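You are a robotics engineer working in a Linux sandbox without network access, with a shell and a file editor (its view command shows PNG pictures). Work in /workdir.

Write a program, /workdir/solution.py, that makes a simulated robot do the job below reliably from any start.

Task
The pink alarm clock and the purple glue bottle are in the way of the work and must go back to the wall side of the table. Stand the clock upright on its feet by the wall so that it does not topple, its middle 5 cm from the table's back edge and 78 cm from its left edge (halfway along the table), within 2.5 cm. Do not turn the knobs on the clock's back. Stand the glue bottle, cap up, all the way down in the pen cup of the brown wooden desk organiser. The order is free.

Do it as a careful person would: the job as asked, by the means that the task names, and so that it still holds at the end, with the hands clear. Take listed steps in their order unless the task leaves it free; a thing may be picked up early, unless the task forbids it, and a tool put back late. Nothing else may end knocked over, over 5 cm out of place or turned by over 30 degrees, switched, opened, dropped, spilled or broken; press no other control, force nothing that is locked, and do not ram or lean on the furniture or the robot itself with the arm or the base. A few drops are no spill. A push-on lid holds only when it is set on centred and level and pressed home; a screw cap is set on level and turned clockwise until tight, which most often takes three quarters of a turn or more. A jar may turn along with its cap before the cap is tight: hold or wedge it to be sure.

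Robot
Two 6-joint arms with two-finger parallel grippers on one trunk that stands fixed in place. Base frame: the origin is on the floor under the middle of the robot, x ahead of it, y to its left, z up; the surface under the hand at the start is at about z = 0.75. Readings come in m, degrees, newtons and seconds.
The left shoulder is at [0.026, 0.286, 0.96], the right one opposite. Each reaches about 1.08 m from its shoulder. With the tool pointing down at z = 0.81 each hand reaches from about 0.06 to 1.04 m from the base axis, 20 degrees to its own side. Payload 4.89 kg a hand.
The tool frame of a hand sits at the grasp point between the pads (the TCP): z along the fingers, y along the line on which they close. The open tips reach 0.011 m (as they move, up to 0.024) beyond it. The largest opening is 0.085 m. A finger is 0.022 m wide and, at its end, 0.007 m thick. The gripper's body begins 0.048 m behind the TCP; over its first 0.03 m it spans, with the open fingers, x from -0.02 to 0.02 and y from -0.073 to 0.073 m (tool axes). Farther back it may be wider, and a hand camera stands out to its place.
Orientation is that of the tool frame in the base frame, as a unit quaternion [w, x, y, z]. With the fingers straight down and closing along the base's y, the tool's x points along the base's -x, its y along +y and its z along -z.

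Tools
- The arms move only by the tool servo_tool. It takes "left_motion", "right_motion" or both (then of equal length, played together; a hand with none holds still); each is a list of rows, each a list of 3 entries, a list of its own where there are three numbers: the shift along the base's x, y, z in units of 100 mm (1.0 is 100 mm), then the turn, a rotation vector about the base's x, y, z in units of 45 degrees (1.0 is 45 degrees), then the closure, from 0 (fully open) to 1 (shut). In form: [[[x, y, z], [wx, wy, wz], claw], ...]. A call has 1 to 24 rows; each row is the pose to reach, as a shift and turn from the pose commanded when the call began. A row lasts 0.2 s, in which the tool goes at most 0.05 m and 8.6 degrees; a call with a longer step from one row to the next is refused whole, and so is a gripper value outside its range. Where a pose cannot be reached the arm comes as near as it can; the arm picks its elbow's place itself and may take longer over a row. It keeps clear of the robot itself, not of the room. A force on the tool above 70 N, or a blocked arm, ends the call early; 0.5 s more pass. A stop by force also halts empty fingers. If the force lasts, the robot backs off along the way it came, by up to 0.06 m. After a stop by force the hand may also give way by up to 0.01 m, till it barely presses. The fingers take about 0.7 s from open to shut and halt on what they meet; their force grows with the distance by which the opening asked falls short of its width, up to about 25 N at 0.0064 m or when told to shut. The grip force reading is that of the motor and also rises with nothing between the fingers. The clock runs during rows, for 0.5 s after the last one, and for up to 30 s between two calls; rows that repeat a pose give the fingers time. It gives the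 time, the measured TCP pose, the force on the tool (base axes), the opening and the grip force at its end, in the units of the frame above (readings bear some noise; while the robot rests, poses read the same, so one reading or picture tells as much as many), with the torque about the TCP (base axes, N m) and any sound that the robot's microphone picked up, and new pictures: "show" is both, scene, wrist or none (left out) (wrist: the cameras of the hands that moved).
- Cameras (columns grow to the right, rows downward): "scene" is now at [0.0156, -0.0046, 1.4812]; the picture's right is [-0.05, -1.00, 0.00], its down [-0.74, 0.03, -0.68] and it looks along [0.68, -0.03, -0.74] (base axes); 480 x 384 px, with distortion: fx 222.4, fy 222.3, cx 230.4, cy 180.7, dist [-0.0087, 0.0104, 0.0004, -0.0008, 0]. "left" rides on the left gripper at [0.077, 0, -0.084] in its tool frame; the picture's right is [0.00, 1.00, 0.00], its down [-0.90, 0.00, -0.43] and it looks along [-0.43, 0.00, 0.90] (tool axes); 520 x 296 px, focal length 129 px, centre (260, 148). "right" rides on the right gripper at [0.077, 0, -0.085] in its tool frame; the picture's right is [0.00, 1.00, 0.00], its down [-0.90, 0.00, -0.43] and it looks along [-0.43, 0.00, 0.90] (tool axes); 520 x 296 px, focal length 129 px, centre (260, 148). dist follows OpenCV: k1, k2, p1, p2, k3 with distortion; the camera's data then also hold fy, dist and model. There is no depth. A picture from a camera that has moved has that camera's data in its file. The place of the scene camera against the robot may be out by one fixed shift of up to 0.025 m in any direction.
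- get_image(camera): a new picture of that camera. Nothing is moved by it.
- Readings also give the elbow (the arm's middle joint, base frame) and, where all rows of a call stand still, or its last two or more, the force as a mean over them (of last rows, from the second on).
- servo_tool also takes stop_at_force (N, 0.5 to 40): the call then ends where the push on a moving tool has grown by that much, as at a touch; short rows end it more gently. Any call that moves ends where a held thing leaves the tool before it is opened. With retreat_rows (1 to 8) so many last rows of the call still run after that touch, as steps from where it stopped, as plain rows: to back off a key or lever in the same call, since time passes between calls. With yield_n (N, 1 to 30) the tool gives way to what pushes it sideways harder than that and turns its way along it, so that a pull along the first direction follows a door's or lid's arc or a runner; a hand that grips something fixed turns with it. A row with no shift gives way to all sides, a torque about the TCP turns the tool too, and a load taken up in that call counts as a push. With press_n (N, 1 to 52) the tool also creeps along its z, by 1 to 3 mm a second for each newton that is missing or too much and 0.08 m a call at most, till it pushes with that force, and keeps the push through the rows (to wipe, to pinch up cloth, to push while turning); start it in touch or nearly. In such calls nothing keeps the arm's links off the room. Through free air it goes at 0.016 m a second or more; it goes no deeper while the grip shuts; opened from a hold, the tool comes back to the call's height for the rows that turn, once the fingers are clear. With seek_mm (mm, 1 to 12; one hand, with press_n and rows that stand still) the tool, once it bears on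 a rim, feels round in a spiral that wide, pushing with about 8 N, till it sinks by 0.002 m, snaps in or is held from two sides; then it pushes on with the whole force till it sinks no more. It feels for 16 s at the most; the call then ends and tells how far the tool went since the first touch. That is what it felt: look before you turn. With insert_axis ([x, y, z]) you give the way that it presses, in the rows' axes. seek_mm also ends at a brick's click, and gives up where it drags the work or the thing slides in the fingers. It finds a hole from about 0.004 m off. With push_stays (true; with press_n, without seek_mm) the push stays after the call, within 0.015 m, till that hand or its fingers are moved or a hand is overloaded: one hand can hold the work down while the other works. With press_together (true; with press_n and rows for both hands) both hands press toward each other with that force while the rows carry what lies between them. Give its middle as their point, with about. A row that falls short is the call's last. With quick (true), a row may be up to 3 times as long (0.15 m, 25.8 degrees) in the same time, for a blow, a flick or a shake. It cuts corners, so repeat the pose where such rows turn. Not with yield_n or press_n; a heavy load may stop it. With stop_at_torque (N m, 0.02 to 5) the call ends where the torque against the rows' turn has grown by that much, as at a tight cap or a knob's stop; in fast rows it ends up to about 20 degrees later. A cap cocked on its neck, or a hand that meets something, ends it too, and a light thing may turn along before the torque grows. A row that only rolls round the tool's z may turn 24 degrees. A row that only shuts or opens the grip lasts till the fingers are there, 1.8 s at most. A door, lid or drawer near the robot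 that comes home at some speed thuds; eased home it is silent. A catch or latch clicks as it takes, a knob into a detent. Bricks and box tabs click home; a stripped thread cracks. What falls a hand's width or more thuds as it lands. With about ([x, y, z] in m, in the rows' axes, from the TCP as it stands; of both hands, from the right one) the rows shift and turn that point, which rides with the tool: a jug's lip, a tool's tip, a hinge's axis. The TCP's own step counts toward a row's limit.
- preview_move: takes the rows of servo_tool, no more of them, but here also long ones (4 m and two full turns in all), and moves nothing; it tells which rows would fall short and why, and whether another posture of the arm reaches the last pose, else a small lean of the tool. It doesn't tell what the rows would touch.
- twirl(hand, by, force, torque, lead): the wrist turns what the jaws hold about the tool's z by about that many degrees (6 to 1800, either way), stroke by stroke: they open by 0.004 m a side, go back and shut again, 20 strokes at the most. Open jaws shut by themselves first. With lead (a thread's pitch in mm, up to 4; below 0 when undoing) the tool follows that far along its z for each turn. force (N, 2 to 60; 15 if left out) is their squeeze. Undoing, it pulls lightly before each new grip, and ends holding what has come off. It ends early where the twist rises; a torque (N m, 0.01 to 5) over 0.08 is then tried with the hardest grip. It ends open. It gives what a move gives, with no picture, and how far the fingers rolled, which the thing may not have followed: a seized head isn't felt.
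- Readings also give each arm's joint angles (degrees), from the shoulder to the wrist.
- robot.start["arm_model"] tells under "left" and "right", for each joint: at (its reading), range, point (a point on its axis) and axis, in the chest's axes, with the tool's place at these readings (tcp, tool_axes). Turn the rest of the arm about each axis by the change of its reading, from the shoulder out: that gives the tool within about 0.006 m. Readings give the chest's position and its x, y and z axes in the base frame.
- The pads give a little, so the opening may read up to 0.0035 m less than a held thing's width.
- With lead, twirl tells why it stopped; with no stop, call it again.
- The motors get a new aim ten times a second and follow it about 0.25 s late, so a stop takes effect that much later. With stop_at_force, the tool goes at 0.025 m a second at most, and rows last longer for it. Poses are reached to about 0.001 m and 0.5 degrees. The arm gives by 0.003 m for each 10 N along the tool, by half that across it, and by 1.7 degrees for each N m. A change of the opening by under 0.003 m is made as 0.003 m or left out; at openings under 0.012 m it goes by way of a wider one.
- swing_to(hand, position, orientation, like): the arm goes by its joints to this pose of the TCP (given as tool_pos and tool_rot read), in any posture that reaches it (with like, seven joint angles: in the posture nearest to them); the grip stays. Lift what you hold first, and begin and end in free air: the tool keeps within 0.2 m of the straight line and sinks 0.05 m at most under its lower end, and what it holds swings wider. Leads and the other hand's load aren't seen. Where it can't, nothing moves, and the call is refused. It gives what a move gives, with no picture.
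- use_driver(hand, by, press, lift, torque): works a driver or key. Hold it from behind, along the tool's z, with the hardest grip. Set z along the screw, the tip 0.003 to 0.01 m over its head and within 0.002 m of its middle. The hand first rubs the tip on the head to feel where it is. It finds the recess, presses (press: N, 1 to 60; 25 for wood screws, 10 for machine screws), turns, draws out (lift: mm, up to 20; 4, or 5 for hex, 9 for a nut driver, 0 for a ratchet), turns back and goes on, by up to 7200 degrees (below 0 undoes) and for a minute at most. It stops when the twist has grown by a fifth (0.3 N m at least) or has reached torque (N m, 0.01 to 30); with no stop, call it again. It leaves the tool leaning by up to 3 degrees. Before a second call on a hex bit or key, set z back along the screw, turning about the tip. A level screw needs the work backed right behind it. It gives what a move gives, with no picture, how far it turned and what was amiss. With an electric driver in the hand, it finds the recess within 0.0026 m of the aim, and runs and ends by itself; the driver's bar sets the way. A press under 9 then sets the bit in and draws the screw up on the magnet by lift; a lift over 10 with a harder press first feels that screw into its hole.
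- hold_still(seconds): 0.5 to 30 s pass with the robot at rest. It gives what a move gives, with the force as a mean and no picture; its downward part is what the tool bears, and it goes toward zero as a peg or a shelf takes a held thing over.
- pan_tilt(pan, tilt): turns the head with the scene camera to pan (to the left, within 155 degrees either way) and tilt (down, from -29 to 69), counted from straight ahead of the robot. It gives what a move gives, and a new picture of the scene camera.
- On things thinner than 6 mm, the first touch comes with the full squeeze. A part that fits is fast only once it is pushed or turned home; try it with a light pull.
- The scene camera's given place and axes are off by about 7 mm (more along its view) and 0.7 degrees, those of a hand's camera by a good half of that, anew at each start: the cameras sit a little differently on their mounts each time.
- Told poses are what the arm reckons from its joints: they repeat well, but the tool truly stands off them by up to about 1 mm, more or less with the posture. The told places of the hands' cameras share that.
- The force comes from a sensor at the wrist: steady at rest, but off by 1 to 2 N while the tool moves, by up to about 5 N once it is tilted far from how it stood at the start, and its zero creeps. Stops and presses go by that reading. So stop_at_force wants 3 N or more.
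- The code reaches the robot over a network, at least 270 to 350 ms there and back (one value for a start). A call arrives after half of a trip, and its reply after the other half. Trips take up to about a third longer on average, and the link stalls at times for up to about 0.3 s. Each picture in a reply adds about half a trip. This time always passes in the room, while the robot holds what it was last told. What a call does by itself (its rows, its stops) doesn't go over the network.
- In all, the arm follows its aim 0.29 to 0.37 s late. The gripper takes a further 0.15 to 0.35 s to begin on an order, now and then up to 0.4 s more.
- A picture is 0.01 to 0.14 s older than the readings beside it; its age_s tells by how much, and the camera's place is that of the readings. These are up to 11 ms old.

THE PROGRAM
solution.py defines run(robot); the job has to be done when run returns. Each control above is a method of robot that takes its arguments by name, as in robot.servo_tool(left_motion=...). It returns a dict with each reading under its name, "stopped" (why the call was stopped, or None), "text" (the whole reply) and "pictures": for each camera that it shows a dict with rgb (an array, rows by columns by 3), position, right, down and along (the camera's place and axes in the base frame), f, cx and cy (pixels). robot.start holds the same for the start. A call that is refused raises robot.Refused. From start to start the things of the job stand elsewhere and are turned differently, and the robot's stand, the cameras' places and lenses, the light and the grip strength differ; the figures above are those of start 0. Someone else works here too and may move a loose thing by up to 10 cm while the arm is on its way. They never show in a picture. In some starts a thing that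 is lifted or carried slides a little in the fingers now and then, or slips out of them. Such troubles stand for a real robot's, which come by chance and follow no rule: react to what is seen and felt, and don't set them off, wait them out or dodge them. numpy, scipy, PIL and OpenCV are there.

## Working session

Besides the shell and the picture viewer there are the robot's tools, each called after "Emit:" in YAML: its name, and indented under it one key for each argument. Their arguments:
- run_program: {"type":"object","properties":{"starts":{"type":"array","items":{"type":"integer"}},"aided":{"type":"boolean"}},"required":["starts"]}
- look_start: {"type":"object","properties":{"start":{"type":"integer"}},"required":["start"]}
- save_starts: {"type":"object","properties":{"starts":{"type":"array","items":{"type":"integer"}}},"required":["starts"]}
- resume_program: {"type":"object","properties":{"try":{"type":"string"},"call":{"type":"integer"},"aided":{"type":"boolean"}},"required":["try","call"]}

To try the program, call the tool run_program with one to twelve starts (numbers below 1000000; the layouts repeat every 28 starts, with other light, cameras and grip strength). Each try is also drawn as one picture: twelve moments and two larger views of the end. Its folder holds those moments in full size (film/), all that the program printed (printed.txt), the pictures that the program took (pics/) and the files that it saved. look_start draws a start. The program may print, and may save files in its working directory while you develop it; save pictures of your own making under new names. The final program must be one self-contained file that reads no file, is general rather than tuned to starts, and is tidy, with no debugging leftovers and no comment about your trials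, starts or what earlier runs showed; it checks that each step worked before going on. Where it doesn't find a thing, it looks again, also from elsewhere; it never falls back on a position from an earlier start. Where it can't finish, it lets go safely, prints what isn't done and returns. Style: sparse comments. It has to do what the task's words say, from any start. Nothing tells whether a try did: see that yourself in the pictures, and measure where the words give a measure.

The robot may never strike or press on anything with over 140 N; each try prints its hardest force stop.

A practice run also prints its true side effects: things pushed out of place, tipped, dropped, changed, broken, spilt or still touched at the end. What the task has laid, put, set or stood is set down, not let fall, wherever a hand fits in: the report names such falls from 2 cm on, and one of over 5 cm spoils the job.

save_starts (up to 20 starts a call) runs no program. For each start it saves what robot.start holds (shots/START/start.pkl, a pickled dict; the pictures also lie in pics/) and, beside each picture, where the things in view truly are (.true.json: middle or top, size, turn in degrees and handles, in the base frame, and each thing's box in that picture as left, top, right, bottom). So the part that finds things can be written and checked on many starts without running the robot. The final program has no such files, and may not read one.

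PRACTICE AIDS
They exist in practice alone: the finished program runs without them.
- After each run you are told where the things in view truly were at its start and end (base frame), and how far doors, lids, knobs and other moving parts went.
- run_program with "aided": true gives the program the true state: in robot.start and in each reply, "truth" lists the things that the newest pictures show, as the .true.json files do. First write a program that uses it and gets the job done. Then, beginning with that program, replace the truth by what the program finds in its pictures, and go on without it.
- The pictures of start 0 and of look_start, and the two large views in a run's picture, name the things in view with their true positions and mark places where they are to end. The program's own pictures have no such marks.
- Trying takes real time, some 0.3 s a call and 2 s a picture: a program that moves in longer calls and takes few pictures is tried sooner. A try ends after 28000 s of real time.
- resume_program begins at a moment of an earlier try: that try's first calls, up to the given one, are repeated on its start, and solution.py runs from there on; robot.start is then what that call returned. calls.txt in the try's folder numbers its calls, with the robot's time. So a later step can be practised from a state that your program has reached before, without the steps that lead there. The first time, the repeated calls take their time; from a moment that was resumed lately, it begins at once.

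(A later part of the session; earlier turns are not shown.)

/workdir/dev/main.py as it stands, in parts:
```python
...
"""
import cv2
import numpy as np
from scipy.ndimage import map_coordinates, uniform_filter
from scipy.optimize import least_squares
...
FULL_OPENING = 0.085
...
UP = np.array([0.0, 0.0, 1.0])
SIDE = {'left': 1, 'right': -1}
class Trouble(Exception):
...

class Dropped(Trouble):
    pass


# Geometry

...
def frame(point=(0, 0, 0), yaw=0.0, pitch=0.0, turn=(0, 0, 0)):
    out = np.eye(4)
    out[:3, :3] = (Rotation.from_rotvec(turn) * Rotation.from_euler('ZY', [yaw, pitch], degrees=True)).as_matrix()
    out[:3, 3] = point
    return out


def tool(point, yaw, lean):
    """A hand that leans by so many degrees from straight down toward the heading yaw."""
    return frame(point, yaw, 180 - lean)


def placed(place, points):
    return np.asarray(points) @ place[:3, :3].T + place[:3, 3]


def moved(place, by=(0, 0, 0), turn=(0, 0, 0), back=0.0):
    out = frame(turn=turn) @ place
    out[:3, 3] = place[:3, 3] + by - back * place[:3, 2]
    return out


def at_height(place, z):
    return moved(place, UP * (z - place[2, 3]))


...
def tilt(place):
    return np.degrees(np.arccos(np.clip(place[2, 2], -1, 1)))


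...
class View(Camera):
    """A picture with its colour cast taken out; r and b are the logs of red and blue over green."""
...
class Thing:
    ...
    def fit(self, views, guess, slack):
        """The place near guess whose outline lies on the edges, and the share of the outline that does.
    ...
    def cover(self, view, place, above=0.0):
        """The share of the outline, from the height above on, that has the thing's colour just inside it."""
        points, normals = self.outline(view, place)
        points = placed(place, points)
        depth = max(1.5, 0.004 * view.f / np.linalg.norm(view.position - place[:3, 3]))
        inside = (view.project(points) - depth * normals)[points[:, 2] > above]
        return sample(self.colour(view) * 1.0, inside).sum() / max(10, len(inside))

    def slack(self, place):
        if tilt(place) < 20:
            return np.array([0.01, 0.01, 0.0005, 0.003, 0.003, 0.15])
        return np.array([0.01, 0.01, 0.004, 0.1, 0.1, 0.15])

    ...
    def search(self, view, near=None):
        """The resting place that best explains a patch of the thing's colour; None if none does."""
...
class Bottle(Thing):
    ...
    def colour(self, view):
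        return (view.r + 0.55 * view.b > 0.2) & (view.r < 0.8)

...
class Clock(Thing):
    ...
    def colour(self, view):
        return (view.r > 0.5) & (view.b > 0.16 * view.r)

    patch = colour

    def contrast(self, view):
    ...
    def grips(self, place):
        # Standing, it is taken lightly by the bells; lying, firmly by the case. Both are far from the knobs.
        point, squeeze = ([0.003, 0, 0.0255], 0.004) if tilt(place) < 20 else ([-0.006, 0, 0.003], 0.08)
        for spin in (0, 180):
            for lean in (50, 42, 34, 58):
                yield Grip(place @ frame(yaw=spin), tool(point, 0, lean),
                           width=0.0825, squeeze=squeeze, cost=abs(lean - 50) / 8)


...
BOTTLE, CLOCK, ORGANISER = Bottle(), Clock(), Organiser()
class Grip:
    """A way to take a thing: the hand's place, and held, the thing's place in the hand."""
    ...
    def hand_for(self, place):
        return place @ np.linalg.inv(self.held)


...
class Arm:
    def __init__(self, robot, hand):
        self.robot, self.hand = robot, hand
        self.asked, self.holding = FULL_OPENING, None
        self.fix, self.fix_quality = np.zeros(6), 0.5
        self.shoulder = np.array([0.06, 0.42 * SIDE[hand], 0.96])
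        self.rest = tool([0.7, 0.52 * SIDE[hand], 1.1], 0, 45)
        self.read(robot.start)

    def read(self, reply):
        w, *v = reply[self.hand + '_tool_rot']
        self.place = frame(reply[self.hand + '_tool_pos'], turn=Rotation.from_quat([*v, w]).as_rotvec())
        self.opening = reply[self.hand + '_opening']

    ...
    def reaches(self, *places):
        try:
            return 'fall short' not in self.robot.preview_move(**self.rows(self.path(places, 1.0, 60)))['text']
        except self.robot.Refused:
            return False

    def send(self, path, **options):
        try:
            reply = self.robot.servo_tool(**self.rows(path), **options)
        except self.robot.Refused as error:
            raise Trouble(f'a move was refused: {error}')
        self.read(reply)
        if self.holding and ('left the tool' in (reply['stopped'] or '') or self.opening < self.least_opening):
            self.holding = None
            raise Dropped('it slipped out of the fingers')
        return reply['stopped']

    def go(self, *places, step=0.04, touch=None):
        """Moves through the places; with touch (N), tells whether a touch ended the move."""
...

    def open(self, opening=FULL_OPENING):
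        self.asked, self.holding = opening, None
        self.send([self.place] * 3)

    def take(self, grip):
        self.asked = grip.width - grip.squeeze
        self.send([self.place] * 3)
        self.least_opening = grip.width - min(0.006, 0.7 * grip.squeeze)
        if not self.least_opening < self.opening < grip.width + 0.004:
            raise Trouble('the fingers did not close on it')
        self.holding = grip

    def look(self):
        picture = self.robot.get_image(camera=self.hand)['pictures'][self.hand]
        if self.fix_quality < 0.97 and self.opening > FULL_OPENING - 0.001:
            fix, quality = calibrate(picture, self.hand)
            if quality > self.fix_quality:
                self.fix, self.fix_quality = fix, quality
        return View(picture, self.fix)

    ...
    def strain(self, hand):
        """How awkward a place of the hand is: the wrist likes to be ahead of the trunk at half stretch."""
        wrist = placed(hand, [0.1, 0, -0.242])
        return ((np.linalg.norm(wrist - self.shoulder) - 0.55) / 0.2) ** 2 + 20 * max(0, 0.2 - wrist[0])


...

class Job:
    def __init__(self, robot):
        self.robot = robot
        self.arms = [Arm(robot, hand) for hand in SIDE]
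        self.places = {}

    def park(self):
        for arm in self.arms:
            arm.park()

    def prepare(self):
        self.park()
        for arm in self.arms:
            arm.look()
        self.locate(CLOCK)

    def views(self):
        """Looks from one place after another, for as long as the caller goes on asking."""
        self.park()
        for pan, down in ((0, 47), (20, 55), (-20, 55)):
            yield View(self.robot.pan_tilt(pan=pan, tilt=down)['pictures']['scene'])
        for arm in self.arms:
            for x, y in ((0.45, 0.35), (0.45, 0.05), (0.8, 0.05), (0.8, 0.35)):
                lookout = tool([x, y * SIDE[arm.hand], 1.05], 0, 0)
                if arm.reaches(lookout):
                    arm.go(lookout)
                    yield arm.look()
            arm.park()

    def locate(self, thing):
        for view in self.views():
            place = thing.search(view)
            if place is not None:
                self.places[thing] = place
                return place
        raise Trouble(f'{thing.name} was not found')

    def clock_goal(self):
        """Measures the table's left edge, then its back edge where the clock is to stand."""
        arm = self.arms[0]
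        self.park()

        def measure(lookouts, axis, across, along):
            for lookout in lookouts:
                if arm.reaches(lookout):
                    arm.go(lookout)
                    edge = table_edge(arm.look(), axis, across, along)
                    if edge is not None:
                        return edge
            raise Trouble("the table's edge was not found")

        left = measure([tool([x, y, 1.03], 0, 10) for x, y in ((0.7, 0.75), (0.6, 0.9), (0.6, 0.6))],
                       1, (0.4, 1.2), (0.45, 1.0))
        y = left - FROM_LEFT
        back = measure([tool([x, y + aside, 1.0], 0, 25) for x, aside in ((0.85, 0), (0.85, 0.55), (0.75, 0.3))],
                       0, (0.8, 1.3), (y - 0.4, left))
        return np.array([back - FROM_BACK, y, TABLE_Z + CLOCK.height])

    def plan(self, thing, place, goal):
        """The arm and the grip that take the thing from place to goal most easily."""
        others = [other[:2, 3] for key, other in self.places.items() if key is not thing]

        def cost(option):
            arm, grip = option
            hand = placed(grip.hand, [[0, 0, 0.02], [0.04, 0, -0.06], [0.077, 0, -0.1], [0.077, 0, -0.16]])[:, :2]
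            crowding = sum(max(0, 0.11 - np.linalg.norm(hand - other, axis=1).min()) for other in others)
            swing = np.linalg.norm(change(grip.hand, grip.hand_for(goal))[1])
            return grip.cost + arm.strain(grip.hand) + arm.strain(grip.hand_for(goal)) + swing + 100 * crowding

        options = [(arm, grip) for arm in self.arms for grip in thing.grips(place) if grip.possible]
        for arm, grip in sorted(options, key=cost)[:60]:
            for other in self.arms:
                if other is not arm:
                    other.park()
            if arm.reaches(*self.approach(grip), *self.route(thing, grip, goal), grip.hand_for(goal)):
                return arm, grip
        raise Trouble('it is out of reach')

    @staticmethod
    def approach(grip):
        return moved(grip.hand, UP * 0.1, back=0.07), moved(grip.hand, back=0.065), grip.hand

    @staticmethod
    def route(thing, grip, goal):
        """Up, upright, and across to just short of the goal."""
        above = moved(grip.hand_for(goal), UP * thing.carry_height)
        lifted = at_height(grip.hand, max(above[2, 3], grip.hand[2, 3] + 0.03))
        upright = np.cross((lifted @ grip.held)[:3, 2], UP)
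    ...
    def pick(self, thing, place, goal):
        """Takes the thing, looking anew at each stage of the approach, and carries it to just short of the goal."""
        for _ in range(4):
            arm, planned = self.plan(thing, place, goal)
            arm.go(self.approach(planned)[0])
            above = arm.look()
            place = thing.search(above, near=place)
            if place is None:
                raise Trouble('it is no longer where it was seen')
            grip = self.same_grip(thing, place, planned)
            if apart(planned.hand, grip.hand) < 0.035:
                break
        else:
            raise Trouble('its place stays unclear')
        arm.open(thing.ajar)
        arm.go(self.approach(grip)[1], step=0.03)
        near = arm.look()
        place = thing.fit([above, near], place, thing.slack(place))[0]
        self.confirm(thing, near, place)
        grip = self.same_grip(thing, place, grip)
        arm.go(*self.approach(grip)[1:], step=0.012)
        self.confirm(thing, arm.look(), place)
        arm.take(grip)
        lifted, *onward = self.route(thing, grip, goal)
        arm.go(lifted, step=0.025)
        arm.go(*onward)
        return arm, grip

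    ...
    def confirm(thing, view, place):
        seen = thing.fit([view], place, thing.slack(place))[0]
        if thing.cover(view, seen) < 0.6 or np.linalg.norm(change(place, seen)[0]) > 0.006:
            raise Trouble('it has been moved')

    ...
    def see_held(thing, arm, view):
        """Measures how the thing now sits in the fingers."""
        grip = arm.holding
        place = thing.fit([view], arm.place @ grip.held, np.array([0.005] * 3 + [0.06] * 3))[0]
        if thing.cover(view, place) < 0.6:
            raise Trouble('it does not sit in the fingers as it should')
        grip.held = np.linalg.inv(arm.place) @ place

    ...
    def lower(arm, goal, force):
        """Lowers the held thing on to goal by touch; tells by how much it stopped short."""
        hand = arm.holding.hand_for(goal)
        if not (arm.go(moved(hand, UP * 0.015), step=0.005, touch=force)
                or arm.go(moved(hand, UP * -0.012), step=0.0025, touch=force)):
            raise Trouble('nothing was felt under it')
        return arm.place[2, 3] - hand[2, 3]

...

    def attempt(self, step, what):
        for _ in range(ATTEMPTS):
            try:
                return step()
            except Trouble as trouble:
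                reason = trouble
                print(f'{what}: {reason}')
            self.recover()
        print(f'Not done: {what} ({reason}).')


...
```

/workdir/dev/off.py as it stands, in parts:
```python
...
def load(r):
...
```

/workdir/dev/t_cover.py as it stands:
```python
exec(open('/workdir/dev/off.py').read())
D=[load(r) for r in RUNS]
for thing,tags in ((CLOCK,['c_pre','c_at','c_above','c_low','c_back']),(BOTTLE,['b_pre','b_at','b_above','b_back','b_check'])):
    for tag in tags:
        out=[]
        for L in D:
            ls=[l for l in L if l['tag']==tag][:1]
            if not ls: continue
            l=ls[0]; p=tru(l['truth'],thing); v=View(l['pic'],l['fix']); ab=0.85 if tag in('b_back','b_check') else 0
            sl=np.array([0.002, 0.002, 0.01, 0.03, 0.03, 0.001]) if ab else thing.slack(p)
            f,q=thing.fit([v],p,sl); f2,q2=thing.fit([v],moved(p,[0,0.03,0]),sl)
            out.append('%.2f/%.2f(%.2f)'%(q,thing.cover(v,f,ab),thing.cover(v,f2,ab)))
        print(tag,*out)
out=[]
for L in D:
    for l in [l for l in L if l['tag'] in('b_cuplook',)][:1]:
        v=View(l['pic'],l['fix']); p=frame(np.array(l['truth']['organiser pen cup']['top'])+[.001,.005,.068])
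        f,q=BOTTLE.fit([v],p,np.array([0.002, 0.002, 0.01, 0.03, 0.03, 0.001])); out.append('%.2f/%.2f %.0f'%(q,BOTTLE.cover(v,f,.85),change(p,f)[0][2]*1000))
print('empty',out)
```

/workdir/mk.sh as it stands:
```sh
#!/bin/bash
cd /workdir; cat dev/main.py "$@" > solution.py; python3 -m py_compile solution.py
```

```bash
cd /workdir; cp dev/main.py dev/main_v1.py; python3 - <<'E'
s=open('dev/main.py').read()
def rep(a,b,n=1):
    global s
    assert s.count(a)==n,(a,s.count(a)); s=s.replace(a,b)
rep('''import cv2
import numpy as np
''','''from contextlib import suppress

import cv2
import numpy as np
''')
rep('''        return (view.r > 0.5) & (view.b > 0.16 * view.r)

    patch = colour
''','''        return (view.r > 0.5) & (view.b > 0)

    def patch(self, view):
        return self.colour(view) & (view.b > 0.16 * view.r)
''')
rep('''            for lean in (50, 42, 34, 58):
                yield Grip(place @ frame(yaw=spin), tool(point, 0, lean),
                           width=0.0825, squeeze=squeeze, cost=abs(lean - 50) / 8)''',
'''            for lean in (50, 42, 34, 28, 58):
                yield Grip(place @ frame(yaw=spin), tool(point, 0, lean),
                           width=0.0825, squeeze=squeeze, cost=abs(lean - 50) / 8 + spin / 10)''')
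rep('''class Dropped(Trouble):
    pass


''','')
rep("raise Dropped(","raise Trouble(")
rep('''        self.asked, self.holding = FULL_OPENING, None
        self.fix,''','''        self.asked, self.holding, self.engaged = FULL_OPENING, None, False
        self.fix,''')
rep('''    def open(self, opening=FULL_OPENING):
        self.asked, self.holding = opening, None
        self.send([self.place] * 3)
''','''    def open(self, opening=FULL_OPENING):
        self.asked, self.holding = opening, None
        if abs(self.opening - opening) > 0.001:
            self.send([self.place] * 3)

    def let_go(self):
        """Opens just enough and draws the fingers back along their length."""
        if self.engaged:
            self.engaged = False
            self.open(min(FULL_OPENING, max(self.asked, self.opening + 0.008)))
            self.go(moved(self.place, back=0.07), step=0.012)
        self.open()

    def put_back(self):
        if self.holding:
            hand = self.holding.hand
            self.go(at_height(self.place, 1.04), at_height(hand, 1.04), moved(hand, UP * 0.03), step=0.03)
            self.go(moved(hand, UP * -0.01), step=0.004, touch=4)
''')
a=s.index('class Job:'); b=s.index('    def clock_goal(self):')
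s=s[:a]+'''class Job:
    def __init__(self, robot):
        self.robot = robot
        self.arms = [Arm(robot, hand) for hand in SIDE]
        self.places = {}
        self.clock_middle = None

    def park(self, but=None):
        for arm in self.arms:
            if arm is not but:
                arm.park()

    def prepare(self):
        self.park()
        for arm in self.arms:
            arm.look()
        self.locate(CLOCK)

    def look_at(self, x, y):
        """A close picture of a point on the table, by whichever hand gets there most easily."""
        lookouts = [tool([x - short, y, 1.0], 0, lean) for short, lean in ((0.1, 25), (0.2, 35), (0.0, 0))]
        options = [(arm, lookout) for lookout in lookouts for arm in self.arms]
        for arm, lookout in sorted(options, key=lambda option: option[0].strain(option[1])):
            self.park(but=arm)
            path = at_height(arm.place, max(arm.place[2, 3], 1.0)), lookout
            if arm.reaches(*path):
                arm.go(*path)
                return arm.look()
        return None

    def views(self):
        """Looks from one place after another, for as long as the caller goes on asking."""
        for pan, down in ((0, 47), (20, 55), (-20, 55)):
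            self.park()
            yield View(self.robot.pan_tilt(pan=pan, tilt=down)['pictures']['scene'])
        for y in (0.05, -0.25, 0.35, -0.55):
            yield from filter(None, (self.look_at(x, y) for x in (0.9, 0.65, 0.4)))

    def locate(self, thing):
        """The thing's place, made sure of in a close picture, and that picture."""
        for view in self.views():
            rough = thing.search(view)
            close = None if rough is None else self.look_at(*rough[:2, 3])
            place = None if close is None else thing.search(close, near=rough)
            if place is not None:
                self.places[thing] = place
                return place, close
        raise Trouble(f'{thing.name} was not found')

'''+s[b:]
rep('''            for other in self.arms:
                if other is not arm:
                    other.park()
            if arm.reaches(''','''            self.park(but=arm)
            if arm.reaches(''')
rep('''        arm.go(*self.approach(grip)[1:], step=0.012)
''','''        arm.engaged = True
        arm.go(*self.approach(grip)[1:], step=0.012)
''')
a=s.index('    @staticmethod\n    def let_go(arm'); b=s.index('    def attempt(self')
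s=s[:a]+'''    def check(self, arm, goal, test, complaint):
        if not test(arm.look()):
            view = self.look_at(*goal[:2, 3])
            if view is None or not test(view):
                raise Trouble(complaint)

    def put_bottle(self):
        def seat(spot=(0.001, 0.005)):
            # The pens take up the front and the right of the cup.
            return organiser @ frame(ORGANISER.cup_floor + [*spot, BOTTLE.height], yaw=-15)

        def seated(view):
            place = BOTTLE.fit([view], seat(), np.array([0.002, 0.002, 0.01, 0.03, 0.03, 0.001]))[0]
            return BOTTLE.cover(view, place, above=seat()[2, 3] + 0.028) > 0.7 and place[2, 3] < seat()[2, 3] + 0.008

        organiser, view = self.locate(ORGANISER)
        if seated(view):
            return
        arm, grip = self.pick(BOTTLE, self.locate(BOTTLE)[0], seat())
        organiser = ORGANISER.search(arm.look(), near=organiser)
        if organiser is None:
            raise Trouble('the organiser is no longer where it was seen')
        for spot in ((0.001, 0.005), (0.001, 0.005), (0.0, 0.002), (0.003, 0.007), (-0.002, 0.006), (0.004, 0.003)):
            arm.go(moved(grip.hand_for(seat(spot)), UP * 0.148), step=0.02)
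            view = arm.look()
            self.see_held(BOTTLE, arm, view)
            organiser, agreement = ORGANISER.fit([view], organiser, ORGANISER.slack(organiser))
            if agreement < 0.35:
                raise Trouble('the organiser has been moved')
            above = moved(grip.hand_for(seat(spot)), UP * 0.14)
            arm.go(above, step=0.01)
            if self.lower(arm, seat(spot), 4) < 0.008:
                break
            arm.go(above, step=0.015)
        else:
            raise Trouble('it does not go down into the cup')
        arm.let_go()
        self.places[BOTTLE] = seat()
        self.check(arm, seat(), seated, 'it is not seen all the way down in the cup')

    def put_clock(self):
        def stand(spot=(0.012, 0.005)):
            # A little toward the wall, the feet stay clear of what lies in front.
            return frame(self.clock_middle - CLOCK.middle + [*spot, 0])

        def stands(view):
            place, agreement = CLOCK.fit([view], goal, np.array([0.01, 0.01, 0.003, 0.05, 0.05, 0.15]))
            off = np.linalg.norm((placed(place, CLOCK.middle) - self.clock_middle)[:2])
            return agreement > 0.4 and tilt(place) < 6 and off < 0.021

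        if self.clock_middle is None:
            self.clock_middle = self.clock_goal()
        arm, grip = self.pick(CLOCK, self.locate(CLOCK)[0], stand())
        for spot in ((0.012, 0.005), (0.016, 0), (0.012, 0.005), (0.004, -0.002), (0.012, 0.011)):
            goal = stand(spot)
            for height in (0.07, 0.05):
                arm.go(moved(grip.hand_for(goal), UP * height), step=0.015)
                self.see_held(CLOCK, arm, arm.look())
            arm.go(moved(grip.hand_for(goal), UP * 0.045), step=0.01)
            if self.lower(arm, goal, 3.5) < 0.004:
                break
        else:
            raise Trouble('there is no free spot for its feet')
        arm.let_go()
        self.places[CLOCK] = goal
        self.check(arm, goal, stands, 'it is not seen upright at its place')

    def recover(self):
        """Sets down what is still held where it was taken, and brings the hands clear."""
        for arm in self.arms:
            for step in (arm.put_back, arm.let_go, arm.park):
                with suppress(Trouble):
                    step()

'''+s[b:]
open('dev/main.py','w').write(s)
E
python3 dev/t_cover.py; cat dev/t_search.py; python3 dev/t_search.py 2>&1 | tail -30
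```

```text
c_pre 0.75/0.95(0.25) 0.78/0.95(0.23) 0.71/0.94(0.25) 0.77/0.94(0.24) 0.79/0.94(0.26) 0.75/0.95(0.24) 0.78/0.95(0.25) 0.76/0.93(0.24) 0.75/0.93(0.25) 0.71/0.95(0.25)
c_at 0.62/0.77(0.16) 0.60/0.84(0.15) 0.59/0.82(0.14) 0.46/0.73(0.16) 0.58/0.81(0.17) 0.56/0.78(0.18) 0.56/0.77(0.15) 0.61/0.76(0.15) 0.59/0.77(0.15) 0.47/0.65(0.20)
c_above 0.67/0.81(0.21) 0.71/0.85(0.25) 0.68/0.90(0.17) 0.59/0.81(0.16) 0.63/0.81(0.26) 0.63/0.96(0.22) 0.62/0.85(0.19) 0.67/0.83(0.17) 0.64/0.83(0.18)
c_low 0.67/0.90(0.17) 0.67/0.82(0.22) 0.68/0.88(0.18) 0.65/0.80(0.16) 0.66/0.81(0.25) 0.64/0.84(0.19) 0.67/0.81(0.18) 0.66/0.83(0.18)
c_back 0.84/0.97(0.23) 0.81/0.97(0.23) 0.82/0.97(0.24) 0.79/0.97(0.24) 0.83/0.97(0.23) 0.88/1.00(0.19) 0.68/0.88(0.16) 0.82/0.97(0.23) 0.84/0.97(0.24)
b_pre 0.97/1.00(0.35) 1.00/1.00(0.32) 1.00/1.00(0.32) 0.98/1.00(0.33) 0.99/1.00(0.33) 1.00/1.00(0.32) 1.00/1.00(0.32) 1.00/1.00(0.33) 0.99/1.00(0.35)
b_at 0.86/1.00(0.00) 0.99/1.00(0.33) 0.99/1.00(0.33) 0.99/1.00(0.34) 1.00/1.00(0.33) 0.98/1.00(0.33) 1.00/1.00(0.33) 0.99/1.00(0.34) 0.99/1.00(0.34)
b_above 0.90/0.96(0.31) 0.89/0.96(0.25) 0.90/0.95(0.27) 0.89/0.95(0.30) 0.91/0.96(0.27) 0.88/0.98(0.25) 0.94/0.97(0.28) 0.86/0.96(0.30) 0.92/0.96(0.01)
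b_back 0.30/1.00(0.00) 0.37/1.00(0.00) 0.26/1.00(0.00) 0.30/1.00(0.00) 0.38/1.00(0.00) 0.29/1.00(0.00) 0.36/1.00(0.00) 0.26/1.00(0.00) 0.31/1.00(0.00)
b_check 0.27/1.00(0.00) 0.25/1.00(0.00) 0.29/1.00(0.00) 0.25/1.00(0.00) 0.37/1.00(0.00) 0.29/1.00(0.00) 0.31/1.00(0.00) 0.24/1.00(0.00) 0.32/1.00(0.00)
empty ['0.10/0.17 -1', '0.11/0.11 -4', '0.09/0.11 -5', '0.08/0.20 -2', '0.08/0.10 2', '0.08/0.14 -1', '0.09/0.13 -4', '0.07/0.13 -3', '0.09/0.09 -1']
exec(open('/workdir/dev/off.py').read())
D=[load(r) for r in RUNS]
for thing,tags in ((CLOCK,['scene','c_hover','end']),(BOTTLE,['scene','b_hover']),(ORGANISER,['scene','b_cuplook'])):
    for tag in tags:
        out=[];t0=time.time()
        for L in D:
            ls=[l for l in L if l['tag']==tag][:1]
            if not ls: continue
            l=ls[0]; p=tru(l['truth'],thing); v=View(l['pic'],l['fix'])
            s=thing.search(v,None if l['cam']=='scene' else p)
            out.append('none' if s is None else '%.0f/%.0f/%.0f'%(np.linalg.norm(change(p,s)[0])*1000,tilt(s),np.degrees(change(p,s)[1][2])))
        print(thing.name,tag,out,'%.2f'%((time.time()-t0)/len(out)))
for L in D:
    l=[l for l in L if l['tag']=='corner'][0]; v=View(l['pic'],l['fix']); tx,ty,_=l['truth']['work table']['centre']
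    a,b=table_edge(v,1,(0.4,1.2),(0.45,1.0)),table_edge(v,0,(0.8,1.3),(ty-.4,ty+.78))
    print(a and round((a-ty-.78)*1000,1),b and round((b-tx-.3985)*1000,1),end=' | ')
the alarm clock scene ['24/0/2', '23/0/-2', '4/0/3', '13/0/2', '12/0/3', '17/0/4', '14/0/2', '11/0/3', '14/0/3', '7/0/1'] 0.14
the alarm clock c_hover ['1/0/-0', '1/0/1', '2/0/0', '1/0/-1', '1/0/-0', '2/0/0', '1/0/-0', '1/0/-0', '1/0/0', '3/0/1'] 0.16
the alarm clock end ['41/0/0', '40/0/11', '13/0/-1', '15/0/-8', '13/0/0', '133/91/10', '33/0/-1', '139/90/0', '139/90/0', '26/85/76'] 0.15
the glue bottle scene ['21/0/-0', '23/0/-0', '3/0/0', '12/0/-1', '11/0/0', '17/0/0', '13/0/-0', '8/0/-0', '11/0/-0', '10/0/-0'] 0.18
the glue bottle b_hover ['1/0/-4', '1/0/1', '1/0/-6', '1/0/2', '1/0/0', '1/0/0', '2/0/-0', '2/0/1', '2/0/-4', '0/0/-1'] 0.09
the desk organiser scene ['37/0/-0', '40/0/0', '17/0/4', '22/0/1', '19/0/1', '16/0/-0', '33/0/2', '24/0/0', '18/0/2', '19/0/3'] 0.07
the desk organiser b_cuplook ['1/0/-0', '1/0/0', '1/0/-0', '1/0/-0', '1/0/0', '1/0/-0', '2/0/-0', '1/0/0', '1/0/-0'] 0.09
-0.6 -2.3 | -1.4 -3.0 | -2.6 2.5 | -0.5 -2.9 | -0.4 -1.5 | -0.9 -0.0 | -1.3 -5.2 | -1.0 -2.4 | -0.8 -2.2 | -0.5 1.0 | 
```

```bash
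cd /workdir; python3 - <<'E'
s=open('dev/main.py').read()
def rep(a,b,n=1):
    global s
    assert s.count(a)==n,(a,s.count(a)); s=s.replace(a,b)
rep('''        self.asked, self.holding = opening, None
        if abs(self.opening - opening) > 0.001:
            self.send([self.place] * 3)
''','''        self.holding = None
        if opening != self.asked:
            self.asked = opening
            self.send([self.place] * 3)
''')
rep("thing.cover(view, seen) < 0.6","thing.cover(view, seen) < 0.45")
rep("thing.cover(view, place) < 0.6","thing.cover(view, place) < 0.45")
open('dev/main.py','w').write(s)
E
python3 - <<'E'
import json,glob
for k in range(0,18):
    fs=glob.glob(f'/workdir/shots/{k}/pics/*scene*.true.json')+glob.glob(f'/workdir/shots/{k}/*scene*.true.json')
    if not fs: print(k,'-'); continue
    T=json.load(open(fs[0])); T=T if isinstance(T,list) else T.get('things',T)
    print(k,[(t['name'][:6],[round(x,3) for x in t.get('centre',t.get('top'))[:2]]) for t in T if t['name'] in('alarm clock','glue bottle','work table')])
E
./mk.sh dev/hook.py
```

```text
0 [('alarm ', [0.51, -0.241]), ('work t', [0.648, -0.03]), ('glue b', [0.293, 0.082])]
1 [('alarm ', [0.51, -0.091]), ('work t', [0.649, 0.12]), ('glue b', [0.354, 0.021])]
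2 [('alarm ', [0.46, -0.091]), ('work t', [0.599, 0.12]), ('glue b', [0.328, -0.082])]
3 [('alarm ', [0.46, -0.141]), ('work t', [0.599, 0.07]), ('glue b', [0.423, 0.136])]
4 [('alarm ', [0.46, -0.091]), ('work t', [0.599, 0.12]), ('glue b', [0.392, 0.139])]
5 [('alarm ', [0.46, -0.091]), ('work t', [0.599, 0.12]), ('glue b', [0.27, -0.063])]
6 [('alarm ', [0.46, -0.091]), ('work t', [0.599, 0.12]), ('glue b', [0.276, 0.215])]
7 [('alarm ', [0.46, -0.041]), ('work t', [0.599, 0.17]), ('glue b', [0.38, 0.086])]
8 [('alarm ', [0.46, -0.291]), ('work t', [0.599, -0.08]), ('glue b', [0.314, 0.107])]
9 [('alarm ', [0.46, -0.091]), ('work t', [0.599, 0.12]), ('glue b', [0.365, 0.145])]
10 [('alarm ', [0.46, -0.091]), ('work t', [0.599, 0.12]), ('glue b', [0.378, 0.122])]
11 [('alarm ', [0.46, -0.091]), ('work t', [0.599, 0.12]), ('glue b', [0.276, 0.018])]
12 [('alarm ', [0.46, -0.091]), ('work t', [0.599, 0.12]), ('glue b', [0.421, 0.188])]
13 [('alarm ', [0.46, -0.041]), ('work t', [0.599, 0.17]), ('glue b', [0.344, 0.128])]
14 [('alarm ', [0.46, -0.091]), ('work t', [0.599, 0.12]), ('glue b', [0.268, 0.275])]
15 [('alarm ', [0.46, -0.091]), ('work t', [0.599, 0.12]), ('glue b', [0.326, 0.153])]
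16 [('alarm ', [0.46, -0.141]), ('work t', [0.599, 0.07]), ('glue b', [0.371, 0.238])]
17 [('alarm ', [0.46, -0.041]), ('work t', [0.599, 0.17]), ('glue b', [0.431, 0.284])]
```

Emit:
run_program:
  starts: [0,8,14,2]

```text
start 0: the program ran to its end; ended at 143 s after 76 calls; force stops 0; side effects: none; picture: runs/022_start0/film.png
truly, at the start (base frame, m): alarm clock middle [0.51, -0.241, 0.821], turned -90.0 degrees; work table middle [0.648, -0.03, 0.375], turned -90.0 degrees; glue bottle middle [0.293, 0.082, 0.818], turned -15.0 degrees; organiser pen cup top [1.016, -0.284, 0.754], turned -90.0 degrees; flexible wire lead middle [0.591, -0.014, 0.754], turned 80.0 degrees; checker power switch middle [0.638, -0.447, 0.791], turned to -12.0 degrees (shut -12.0, open 12.0); stiff wire lead middle [0.79, 0.232, 0.769], turned -173.0 degrees; checker test key middle [0.638, -0.485, 0.794], slid to -0.0 (shut 0.0, open 0.003); stiff wire lead middle [0.791, 0.246, 0.765], turned 159.0 degrees; alarm switch middle [0.532, -0.236, 0.831], slid to 0.0 (shut 0.0, open 0.009); flexible wire lead middle [0.662, 0.312, 0.754], turned 26.0 degrees; stiff wire lead middle [0.745, 0.29, 0.77], turned -11.0 degrees; stiff wire lead middle [0.765, 0.271, 0.766], turned -35.0 degrees; clock time knob middle [0.533, -0.257, 0.813], turned to -0.0 degrees (shut 0.0, open 360.0); stiff wire lead middle [0.777, 0.286, 0.772], turned -168.0 degrees; stiff wire lead middle [0.757, 0.299, 0.77], turned -167.0 degrees
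truly, at the end (base frame, m): alarm clock middle [1.003, -0.026, 0.821], turned -89.0 degrees; work table middle [0.648, -0.03, 0.375], turned -90.0 degrees; glue bottle middle [1.016, -0.278, 0.822], turned -138.0 degrees; organiser pen cup top [1.016, -0.284, 0.754], turned -90.0 degrees; clip checker middle [0.665, -0.485, 0.778], turned -90.0 degrees; finished wire lead middle [0.68, 0.55, 0.767], turned -170.0 degrees; finished wire lead middle [0.675, 0.517, 0.757], turned -165.0 degrees; finished wire lead middle [0.63, 0.542, 0.762], turned 8.0 degrees; finished wire lead middle [0.674, 0.552, 0.755], turned 112.0 degrees; finished wire lead middle [0.704, 0.56, 0.754], turned 13.0 degrees; finished wire lead middle [0.643, 0.529, 0.756], turned -9.0 degrees; smoky storage box middle [0.885, -0.565, 0.825], turned -90.0 degrees; finished wire lead middle [0.687, 0.581, 0.756], turned 25.0 degrees; flexible wire lead middle [0.728, -0.462, 0.754], turned -178.0 degrees; flexible wire lead middle [0.741, -0.468, 0.754], turned 179.0 degrees; flexible wire lead middle [0.754, -0.474, 0.754], turned 177.0 degrees
truly, parts that move: checker power switch turns from -12 (shut) to 12 (open) degrees: -12 at the start, -12 to -12 on the way, -12 at the end; checker test key slides from 0 (shut) to 3 (open) mm: -0 at the start, -0 to -0 on the way, -0 at the end; alarm switch slides from 0 (shut) to 9 (open) mm: 0 at the start, 0 to 0 on the way, 0 at the end; clock time knob turns from 0 (shut) to 360 (open) degrees: -0 at the start, -0 to -0 on the way, -0 at the end; clock alarm knob turns from 0 (shut) to 360 (open) degrees: -0 at the start, -0 to -0 on the way, -0 at the end; organiser upper drawer slides from 0 (shut) to 42 (open) mm: 0 at the start, 0 to 0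 on the way, 0 at the end; organiser lower drawer slides from 0 (shut) to 42 (open) mm: 0 at the start, 0 to 0 on the way, 0 at the end

start 8: the program ran to its end; ended at 261 s after 152 calls; force stops 0; side effects: alarm clock was dropped, not set down; alarm clock was let fall 6 cm into its place; picture: runs/022_start8/film.png
truly, at the start (base frame, m): alarm clock middle [0.46, -0.291, 0.821], turned -90.0 degrees; work table middle [0.599, -0.08, 0.375], turned -90.0 degrees; glue bottle middle [0.314, 0.107, 0.818], turned -147.0 degrees; organiser pen cup top [0.966, -0.334, 0.754], turned -90.0 degrees; pass tray middle [0.503, -0.397, 0.763], turned -90.0 degrees; flexible wire lead middle [0.575, -0.19, 0.783], turned 122.0 degrees; glue bottle cap middle [0.314, 0.107, 0.88], turned -147.0 degrees; checker power switch middle [0.588, -0.497, 0.791], turned to -12.0 degrees (shut -12.0, open 12.0); flexible wire lead middle [0.601, -0.19, 0.775], turned 135.0 degrees; checker test key middle [0.588, -0.535, 0.794], slid to -0.0 (shut 0.0, open 0.003); banded lead hank middle [0.611, -0.158, 0.769], turned -90.0 degrees; clip checker middle [0.615, -0.535, 0.778], turned -90.0 degrees; flexible wire lead middle [0.541, -0.063, 0.754], turned 80.0 degrees; flexible wire lead middle [0.612, 0.262, 0.754], turned 26.0 degrees; rework tray middle [0.503, -0.577, 0.763], turned -90.0 degrees; stiff wire lead middle [0.695, 0.24, 0.77], turned -11.0 degrees
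truly, at the end (base frame, m): alarm clock middle [0.955, -0.069, 0.821], turned -89.0 degrees; work table middle [0.599, -0.08, 0.375], turned -90.0 degrees; glue bottle middle [0.967, -0.329, 0.822], turned 96.0 degrees; organiser pen cup top [0.966, -0.334, 0.754], turned -90.0 degrees; checker power switch middle [0.588, -0.497, 0.791], turned to -12.0 degrees (shut -12.0, open 12.0); smoky storage box middle [0.835, -0.615, 0.825], turned -90.0 degrees; clip checker middle [0.615, -0.535, 0.778], turned -90.0 degrees; finished wire lead middle [0.63, 0.501, 0.767], turned -170.0 degrees; flexible wire lead middle [0.704, -0.524, 0.754], turned 177.0 degrees; flexible wire lead middle [0.717, -0.53, 0.754], turned 175.0 degrees; flexible wire lead middle [0.731, -0.512, 0.754], turned 173.0 degrees; finished wire lead middle [0.654, 0.51, 0.754], turned 13.0 degrees; finished wire lead middle [0.637, 0.531, 0.756], turned 25.0 degrees; finished wire lead middle [0.644, 0.55, 0.754], turned 34.0 degrees; insulating tape roll middle [0.8, -0.54, 0.763], turned -90.0 degrees; finished wire lead middle [0.624, 0.502, 0.755], turned 112.0 degrees
truly, parts that move: checker power switch turns from -12 (shut) to 12 (open) degrees: -12 at the start, -12 to -12 on the way, -12 at the end; checker test key slides from 0 (shut) to 3 (open) mm: -0 at the start, -0 to -0 on the way, -0 at the end; organiser upper drawer slides from 0 (shut) to 42 (open) mm: 0 at the start, 0 to 0 on the way, 0 at the end; organiser lower drawer slides from 0 (shut) to 42 (open) mm: 0 at the start, 0 to 0 on the way, 0 at the end
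standing the glue bottle in the pen cup: it slipped out of the fingers
standing the glue bottle in the pen cup: it slipped out of the fingers
standing the alarm clock by the wall: the arm could not finish a move

start 14: the program ran to its end; ended at 146 s after 77 calls; force stops 0; side effects: none; picture: runs/022_start14/film.png
truly, at the start (base frame, m): alarm clock middle [0.46, -0.091, 0.821], turned -90.0 degrees; work table middle [0.599, 0.12, 0.375], turned -90.0 degrees; glue bottle middle [0.268, 0.275, 0.818], turned -103.0 degrees; organiser pen cup top [0.966, -0.134, 0.754], turned -90.0 degrees; checker power switch middle [0.588, -0.297, 0.791], turned to -12.0 degrees (shut -12.0, open 12.0); checker test key middle [0.588, -0.335, 0.794], slid to -0.0 (shut 0.0, open 0.003); flexible wire lead middle [0.678, -0.312, 0.754], turned -178.0 degrees; clip checker middle [0.615, -0.335, 0.778], turned -90.0 degrees; flexible wire lead middle [0.691, -0.318, 0.754], turned 179.0 degrees; retainer clip middle [0.589, 0.219, 0.771], turned 23.0 degrees; flexible wire lead middle [0.73, -0.312, 0.754], turned 173.0 degrees; flexible wire lead middle [0.704, -0.324, 0.754], turned 177.0 degrees; flexible wire lead middle [0.717, -0.33, 0.754], turned 175.0 degrees; flexible wire lead middle [0.612, 0.462, 0.754], turned 26.0 degrees; retainer clip middle [0.594, 0.203, 0.767], turned -91.0 degrees; stiff wire lead middle [0.695, 0.44, 0.77], turned -11.0 degrees
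truly, at the end (base frame, m): alarm clock middle [0.953, 0.122, 0.821], turned -90.0 degrees; work table middle [0.599, 0.12, 0.375], turned -90.0 degrees; glue bottle middle [0.966, -0.128, 0.822], turned 140.0 degrees; organiser pen cup top [0.966, -0.134, 0.754], turned -90.0 degrees; stiff wire lead middle [0.694, 0.466, 0.775], turned -179.0 degrees; stiff wire lead middle [0.707, 0.449, 0.77], turned -167.0 degrees; stiff wire lead middle [0.727, 0.436, 0.772], turned -168.0 degrees; stiff wire lead middle [0.695, 0.44, 0.77], turned -11.0 degrees; stiff wire lead middle [0.694, 0.477, 0.771], turned -176.0 degrees; stiff wire lead middle [0.732, 0.453, 0.767], turned -10.0 degrees; stiff wire lead middle [0.695, 0.45, 0.764], turned 18.0 degrees; stiff wire lead middle [0.677, 0.453, 0.763], turned 20.0 degrees; smoky storage box middle [0.835, -0.415, 0.825], turned -90.0 degrees; stiff wire lead middle [0.741, 0.396, 0.765], turned 159.0 degrees; stiff wire lead middle [0.67, 0.466, 0.762], turned 34.0 degrees; stiff wire lead middle [0.688, 0.444, 0.759], turned -63.0 degrees
truly, parts that move: checker power switch turns from -12 (shut) to 12 (open) degrees: -12 at the start, -12 to -12 on the way, -12 at the end; checker test key slides from 0 (shut) to 3 (open) mm: -0 at the start, -0 to -0 on the way, -0 at the end; organiser upper drawer slides from 0 (shut) to 42 (open) mm: 0 at the start, 0 to 0 on the way, 0 at the end; organiser lower drawer slides from 0 (shut) to 42 (open) mm: 0 at the start, 0 to 0 on the way, 0 at the end

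start 2: the program ran to its end; ended at 149 s after 75 calls; force stops 0; side effects: none; picture: runs/022_start2/film.png
truly, at the start (base frame, m): alarm clock middle [0.46, -0.091, 0.821], turned -90.0 degrees; work table middle [0.599, 0.12, 0.375], turned -90.0 degrees; glue bottle middle [0.328, -0.082, 0.818], turned -136.0 degrees; organiser pen cup top [0.966, -0.134, 0.754], turned -90.0 degrees; checker test key middle [0.588, -0.335, 0.794], slid to -0.0 (shut 0.0, open 0.003); checker power switch middle [0.588, -0.297, 0.791], turned to -12.0 degrees (shut -12.0, open 12.0); clip checker middle [0.615, -0.335, 0.778], turned -90.0 degrees; flexible wire lead middle [0.691, -0.318, 0.754], turned 179.0 degrees; flexible wire lead middle [0.678, -0.312, 0.754], turned -178.0 degrees; flexible wire lead middle [0.704, -0.324, 0.754], turned 177.0 degrees; flexible wire lead middle [0.717, -0.33, 0.754], turned 175.0 degrees; smoky storage box middle [0.835, -0.415, 0.825], turned -90.0 degrees; flexible wire lead middle [0.73, -0.312, 0.754], turned 173.0 degrees; insulating tape roll middle [0.805, -0.407, 0.763], turned -90.0 degrees; insulating tape roll middle [0.8, -0.34, 0.763], turned -90.0 degrees; rework tray middle [0.503, -0.377, 0.763], turned -90.0 degrees
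truly, at the end (base frame, m): alarm clock middle [0.955, 0.122, 0.821], turned -91.0 degrees; work table middle [0.599, 0.12, 0.375], turned -90.0 degrees; glue bottle middle [0.968, -0.128, 0.822], turned -87.0 degrees; organiser pen cup top [0.966, -0.134, 0.754], turned -90.0 degrees; stiff wire lead middle [0.694, 0.466, 0.775], turned -179.0 degrees; stiff wire lead middle [0.707, 0.449, 0.77], turned -167.0 degrees; stiff wire lead middle [0.727, 0.436, 0.772], turned -168.0 degrees; stiff wire lead middle [0.695, 0.44, 0.77], turned -11.0 degrees; stiff wire lead middle [0.694, 0.477, 0.771], turned -176.0 degrees; stiff wire lead middle [0.695, 0.45, 0.764], turned 18.0 degrees; stiff wire lead middle [0.677, 0.453, 0.763], turned 20.0 degrees; stiff wire lead middle [0.715, 0.421, 0.766], turned -35.0 degrees; stiff wire lead middle [0.741, 0.396, 0.765], turned 159.0 degrees; stiff wire lead middle [0.67, 0.466, 0.762], turned 34.0 degrees; stiff wire lead middle [0.688, 0.444, 0.759], turned -63.0 degrees; smoky storage box middle [0.835, -0.415, 0.825], turned -90.0 degrees
truly, parts that move: checker test key slides from 0 (shut) to 3 (open) mm: -0 at the start, -0 to -0 on the way, -0 at the end; checker power switch turns from -12 (shut) to 12 (open) degrees: -12 at the start, -12 to -12 on the way, -12 at the end; organiser upper drawer slides from 0 (shut) to 42 (open) mm: 0 at the start, 0 to 0 on the way, 0 at the end; organiser lower drawer slides from 0 (shut) to 42 (open) mm: 0 at the start, 0 to 0 on the way, 0 at the end
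```

```bash
cd /workdir; cut -c1-210 runs/022_start8/notes.txt | grep -v "get_image\|preview" | awk 'NR>=16' | head -170 | sed 's/the glue bottle/B/; s/the alarm clock/C/; s/the desk organiser/O/' | grep -n "" | sed -n '1,400p' | grep -i "stopp\|plan\|sound\|heard\|left the\|search" ; echo; cut -c1-210 runs/022_start8/notes.txt | tail -62
```

```text
2:   search B [0.2979 0.1142 0.818 ] yaw 0.1 tilt 0.0
4:   search B [0.3134 0.1057 0.818 ] yaw 3.8 tilt 0.0
5:   plan right [0.3165 0.0967 0.8665] yaw 108.8 tilt 135.0
7:   search B [0.3145 0.1058 0.8179] yaw 2.2 tilt 0.0
15:30 servo right 49.8 [0.3161, 0.0964, 0.9939] [0.0, -0.3, 1.8] 0.0 stopped in row 6 (right hand): the held thing left the tool; the comma 
21:   search O [ 0.9499 -0.3714  0.796 ] yaw 1.1 tilt 0.0
23:   search O [ 0.9655 -0.3819  0.7958] yaw 0.5 tilt 0.0
27:   search B [0.2981 0.1142 0.818 ] yaw 0.1 tilt 0.0
29:   search B [0.3141 0.1057 0.818 ] yaw -4.0 tilt 0.0
30:   plan right [0.3159 0.0963 0.8665] yaw 101.0 tilt 135.0
32:   search B [0.3148 0.1056 0.8179] yaw -4.0 tilt 0.0
40:55 servo right 91.8 [0.317, 0.0968, 1.0245] [0.8, -0.5, 1.0] 0.0032 stopped in row 7 (right hand): the held thing left the tool; the comma ['heard: thud']
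46:   search O [ 0.9501 -0.3716  0.796 ] yaw 0.9 tilt 0.0
48:   search O [ 0.9648 -0.3818  0.7958] yaw 0.7 tilt 0.0
52:   search B [0.2969 0.1044 0.818 ] yaw -0.0 tilt 0.0
54:   search B [0.3126 0.0966 0.818 ] yaw -3.4 tilt 0.0
55:   plan right [0.3145 0.0873 0.8665] yaw 101.6 tilt 135.0
57:   search B [0.3139 0.0962 0.8179] yaw -2.7 tilt 0.0
67:   search O [ 0.9645 -0.3816  0.796 ] yaw -0.1 tilt 0.0
74:88 servo right 153.9 [0.9563, -0.3264, 0.8699] [0.1, 0.5, -0.6] 0.0304 stopped in row 9 (right hand): the force on the tool changed by as muc 
88:   search C [ 0.4445 -0.2863  0.811 ] yaw 2.4 tilt 0.0
90:   search C [ 0.4546 -0.2912  0.8109] yaw 1.8 tilt 0.0
92:   plan left [ 0.4576 -0.2912  0.8364] yaw 1.8 tilt 146.0
94:   search C [ 0.4576 -0.2922  0.811 ] yaw 0.0 tilt 0.0
111:   search C [ 0.9307 -0.0585  0.811 ] yaw 11.9 tilt 0.0
113:   search C [ 0.9499 -0.0714  0.8109] yaw 7.4 tilt 0.0
114:   plan right [ 0.9528 -0.071   0.8364] yaw 7.4 tilt 130.0
116:   search C [ 0.9533 -0.0718  0.8106] yaw 4.8 tilt 0.1
131:148 servo right 251.1 [0.9595, -0.0711, 0.8367] [-0.2, -0.1, -0.5] 0.0824 stopped in row 8 (right hand): the force on the tool changed by as muc 

105 servo right 186.4 [0.7001, -0.5198, 1.1008] [0.2, -1.1, 0.9] 0.0852  
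106 preview ['left_motion'] left hand would fall short: row 1, 2, 3 (row 1: the arm would meet the other arm; short by 0.049 m and 0.0 degrees; another posture of the a
107 preview ['left_motion'] left hand would fall short: row 1, 2, 3, 4, 5 (row 1: the arm would meet the other arm; short by 0.07 m and 1.0 degrees; another posture of 
108 preview ['left_motion'] left hand would fall short: row 1, 2 (row 1: the arm would meet the other arm; short by 0.006 m and 0.0 degrees; another posture of the arm 
109 preview ['right_motion'] right hand would fall short: row 1, 2, 3, 4, 5 (row 1: the arm would meet the robot's body; short by 0.041 m and 1.0 degrees; another postur
110 preview ['right_motion'] right hand would fall short: row 1, 2, 3, 4, 5 (row 1: the arm would meet the robot's body; short by 0.092 m and 3.0 degrees; another postur
   plan left [ 0.4576 -0.2912  0.8364] yaw 1.8 tilt 146.0
112 servo left 193.9 [0.4185, -0.2919, 0.9933] [0.5, 2.7, -2.3] 0.0852  
113 get_image {'camera': 'left'} 
   search the alarm clock [ 0.4576 -0.2922  0.811 ] yaw 0.0 tilt 0.0
114 servo left 196.2 [0.424, -0.2922, 0.8911] [0.3, 2.0, -1.9] 0.0852  
115 get_image {'camera': 'left'} 
   fit the alarm clock [ 0.4578 -0.2918  0.8109] yaw -0.1 tilt 0.1 q 0.88 moved [ 0.2  0.4 -0.1] [-0.  -0.1 -0.2]
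   fit the alarm clock [ 0.4579 -0.2917  0.8109] yaw -0.3 tilt 0.2 q 0.89 moved [ 0.1  0.1 -0. ] [-0.  -0.  -0.2]
116 servo left 199.1 [0.4616, -0.2926, 0.836] [0.0, 2.3, -1.5] 0.0852  
117 get_image {'camera': 'left'} 
   fit the alarm clock [ 0.459  -0.292   0.8104] yaw -0.3 tilt 0.2 q 0.64 moved [ 1.2 -0.2 -0.5] [-0.1 -0.  -0.1]
118 servo left 201.6 [0.4613, -0.2926, 0.8365] [0.2, 2.1, -1.4] 0.0824  
119 servo left 203.2 [0.4608, -0.2913, 0.9161] [0.3, 2.6, -4.1] 0.0824  
120 servo left 207.2 [0.8897, -0.0705, 0.9162] [0.5, 2.5, -3.7] 0.0824  
121 servo left 209.4 [0.9583, -0.0707, 0.907] [0.3, 2.3, -3.4] 0.0824  
122 get_image {'camera': 'left'} 
   fit the alarm clock [ 0.9561 -0.0709  0.8778] yaw -1.0 tilt 2.0 q 0.66 moved [ 0.7 -0.1 -3.7] [-0.1 -1.8 -1. ]
123 servo left 211.0 [0.9583, -0.0706, 0.9067] [0.6, 2.5, -3.5] 0.0824  
124 servo left 212.1 [0.957, -0.0689, 0.9239] [0.6, 2.4, -3.4] 0.0824  
125 servo left 213.6 [0.957, -0.0689, 0.9244] [0.3, 2.2, -1.6] 0.0852  
126 servo left 215.7 [0.9178, -0.0689, 0.9824] [0.7, 2.5, -2.1] 0.0852  
127 servo left 220.2 [0.6999, 0.5199, 1.1001] [0.8, 2.6, -2.2] 0.0852  
128 pan_tilt {'pan': 0, 'tilt': 47} 
   search the alarm clock [ 0.9307 -0.0585  0.811 ] yaw 11.9 tilt 0.0
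130 servo right 226.6 [0.7308, -0.0588, 0.9987] [0.0, -0.3, -0.4] 0.0852  
131 get_image {'camera': 'right'} 
   search the alarm clock [ 0.9499 -0.0714  0.8109] yaw 7.4 tilt 0.0
   plan right [ 0.9528 -0.071   0.8364] yaw 7.4 tilt 130.0
133 servo right 230.3 [0.8993, -0.0777, 0.982] [0.0, 0.0, -0.4] 0.0852  
134 get_image {'camera': 'right'} 
   search the alarm clock [ 0.9533 -0.0718  0.8106] yaw 4.8 tilt 0.1
135 servo right 232.7 [0.9066, -0.0748, 0.878] [-0.2, 0.5, -0.4] 0.0852  
136 get_image {'camera': 'right'} 
   fit the alarm clock [ 0.9532 -0.0717  0.8104] yaw 5.1 tilt 0.2 q 0.82 moved [-0.1  0.1 -0.2] [-0.  -0.1  0.3]
   fit the alarm clock [ 0.9526 -0.0718  0.8105] yaw 4.8 tilt 0.2 q 0.80 moved [-0.6 -0.1  0.1] [-0.  -0.  -0.3]
137 servo right 235.6 [0.956, -0.0719, 0.836] [0.7, 0.3, -0.8] 0.0852  
138 get_image {'camera': 'right'} 
   fit the alarm clock [ 0.9539 -0.0717  0.8098] yaw 3.9 tilt 0.3 q 0.72 moved [ 0.7  0.1 -0.6] [-0.  -0.1 -1.2]
139 servo right 237.8 [0.9557, -0.0717, 0.8361] [1.0, 0.7, 1.4] 0.0824  
140 servo right 239.5 [0.9568, -0.0717, 0.9164] [0.1, 0.2, -3.2] 0.0824  
141 servo right 241.0 [0.8897, -0.071, 0.9156] [1.0, 0.0, -2.0] 0.0824  
142 servo right 242.9 [0.9593, -0.0708, 0.9072] [0.7, -0.5, -2.6] 0.0824  
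143 get_image {'camera': 'right'} 
   fit the alarm clock [ 0.957  -0.0706  0.8814] yaw -0.9 tilt 3.0 q 0.80 moved [ 0.6  0.1 -0.3] [ 0.2 -2.7 -0.6]
144 servo right 244.7 [0.9605, -0.0706, 0.8861] [0.6, -0.1, -1.7] 0.0824  
145 get_image {'camera': 'right'} 
   fit the alarm clock [ 0.9567 -0.0709  0.8607] yaw 0.4 tilt 0.8 q 0.78 moved [-0.  -0.1  0.3] [-0.4  0.3  0.3]
146 servo right 246.3 [0.9603, -0.0705, 0.8817] [0.4, 0.2, -2.5] 0.0824  
147 servo right 248.7 [0.9604, -0.0708, 0.8514] [-0.4, 0.2, -2.5] 0.0824  
148 servo right 251.1 [0.9595, -0.0711, 0.8367] [-0.2, -0.1, -0.5] 0.0824 stopped in row 8 (right hand): the force on the tool changed by as muc 
   lower gap 0.0003
149 servo right 252.6 [0.9596, -0.0711, 0.8368] [0.1, 0.0, -0.4] 0.0852  
150 servo right 254.7 [0.908, -0.0714, 0.8842] [0.5, 0.4, -0.7] 0.0852  
151 get_image {'camera': 'right'} 
   fit the alarm clock [ 0.953  -0.0701  0.8107] yaw 0.8 tilt 0.8 q 0.88 moved [-3.7  0.7 -0.3] [-0.1 -0.8  0.8]
152 servo right 260.4 [0.7007, -0.5199, 1.1002] [0.6, 0.6, -0.6] 0.0852  
```

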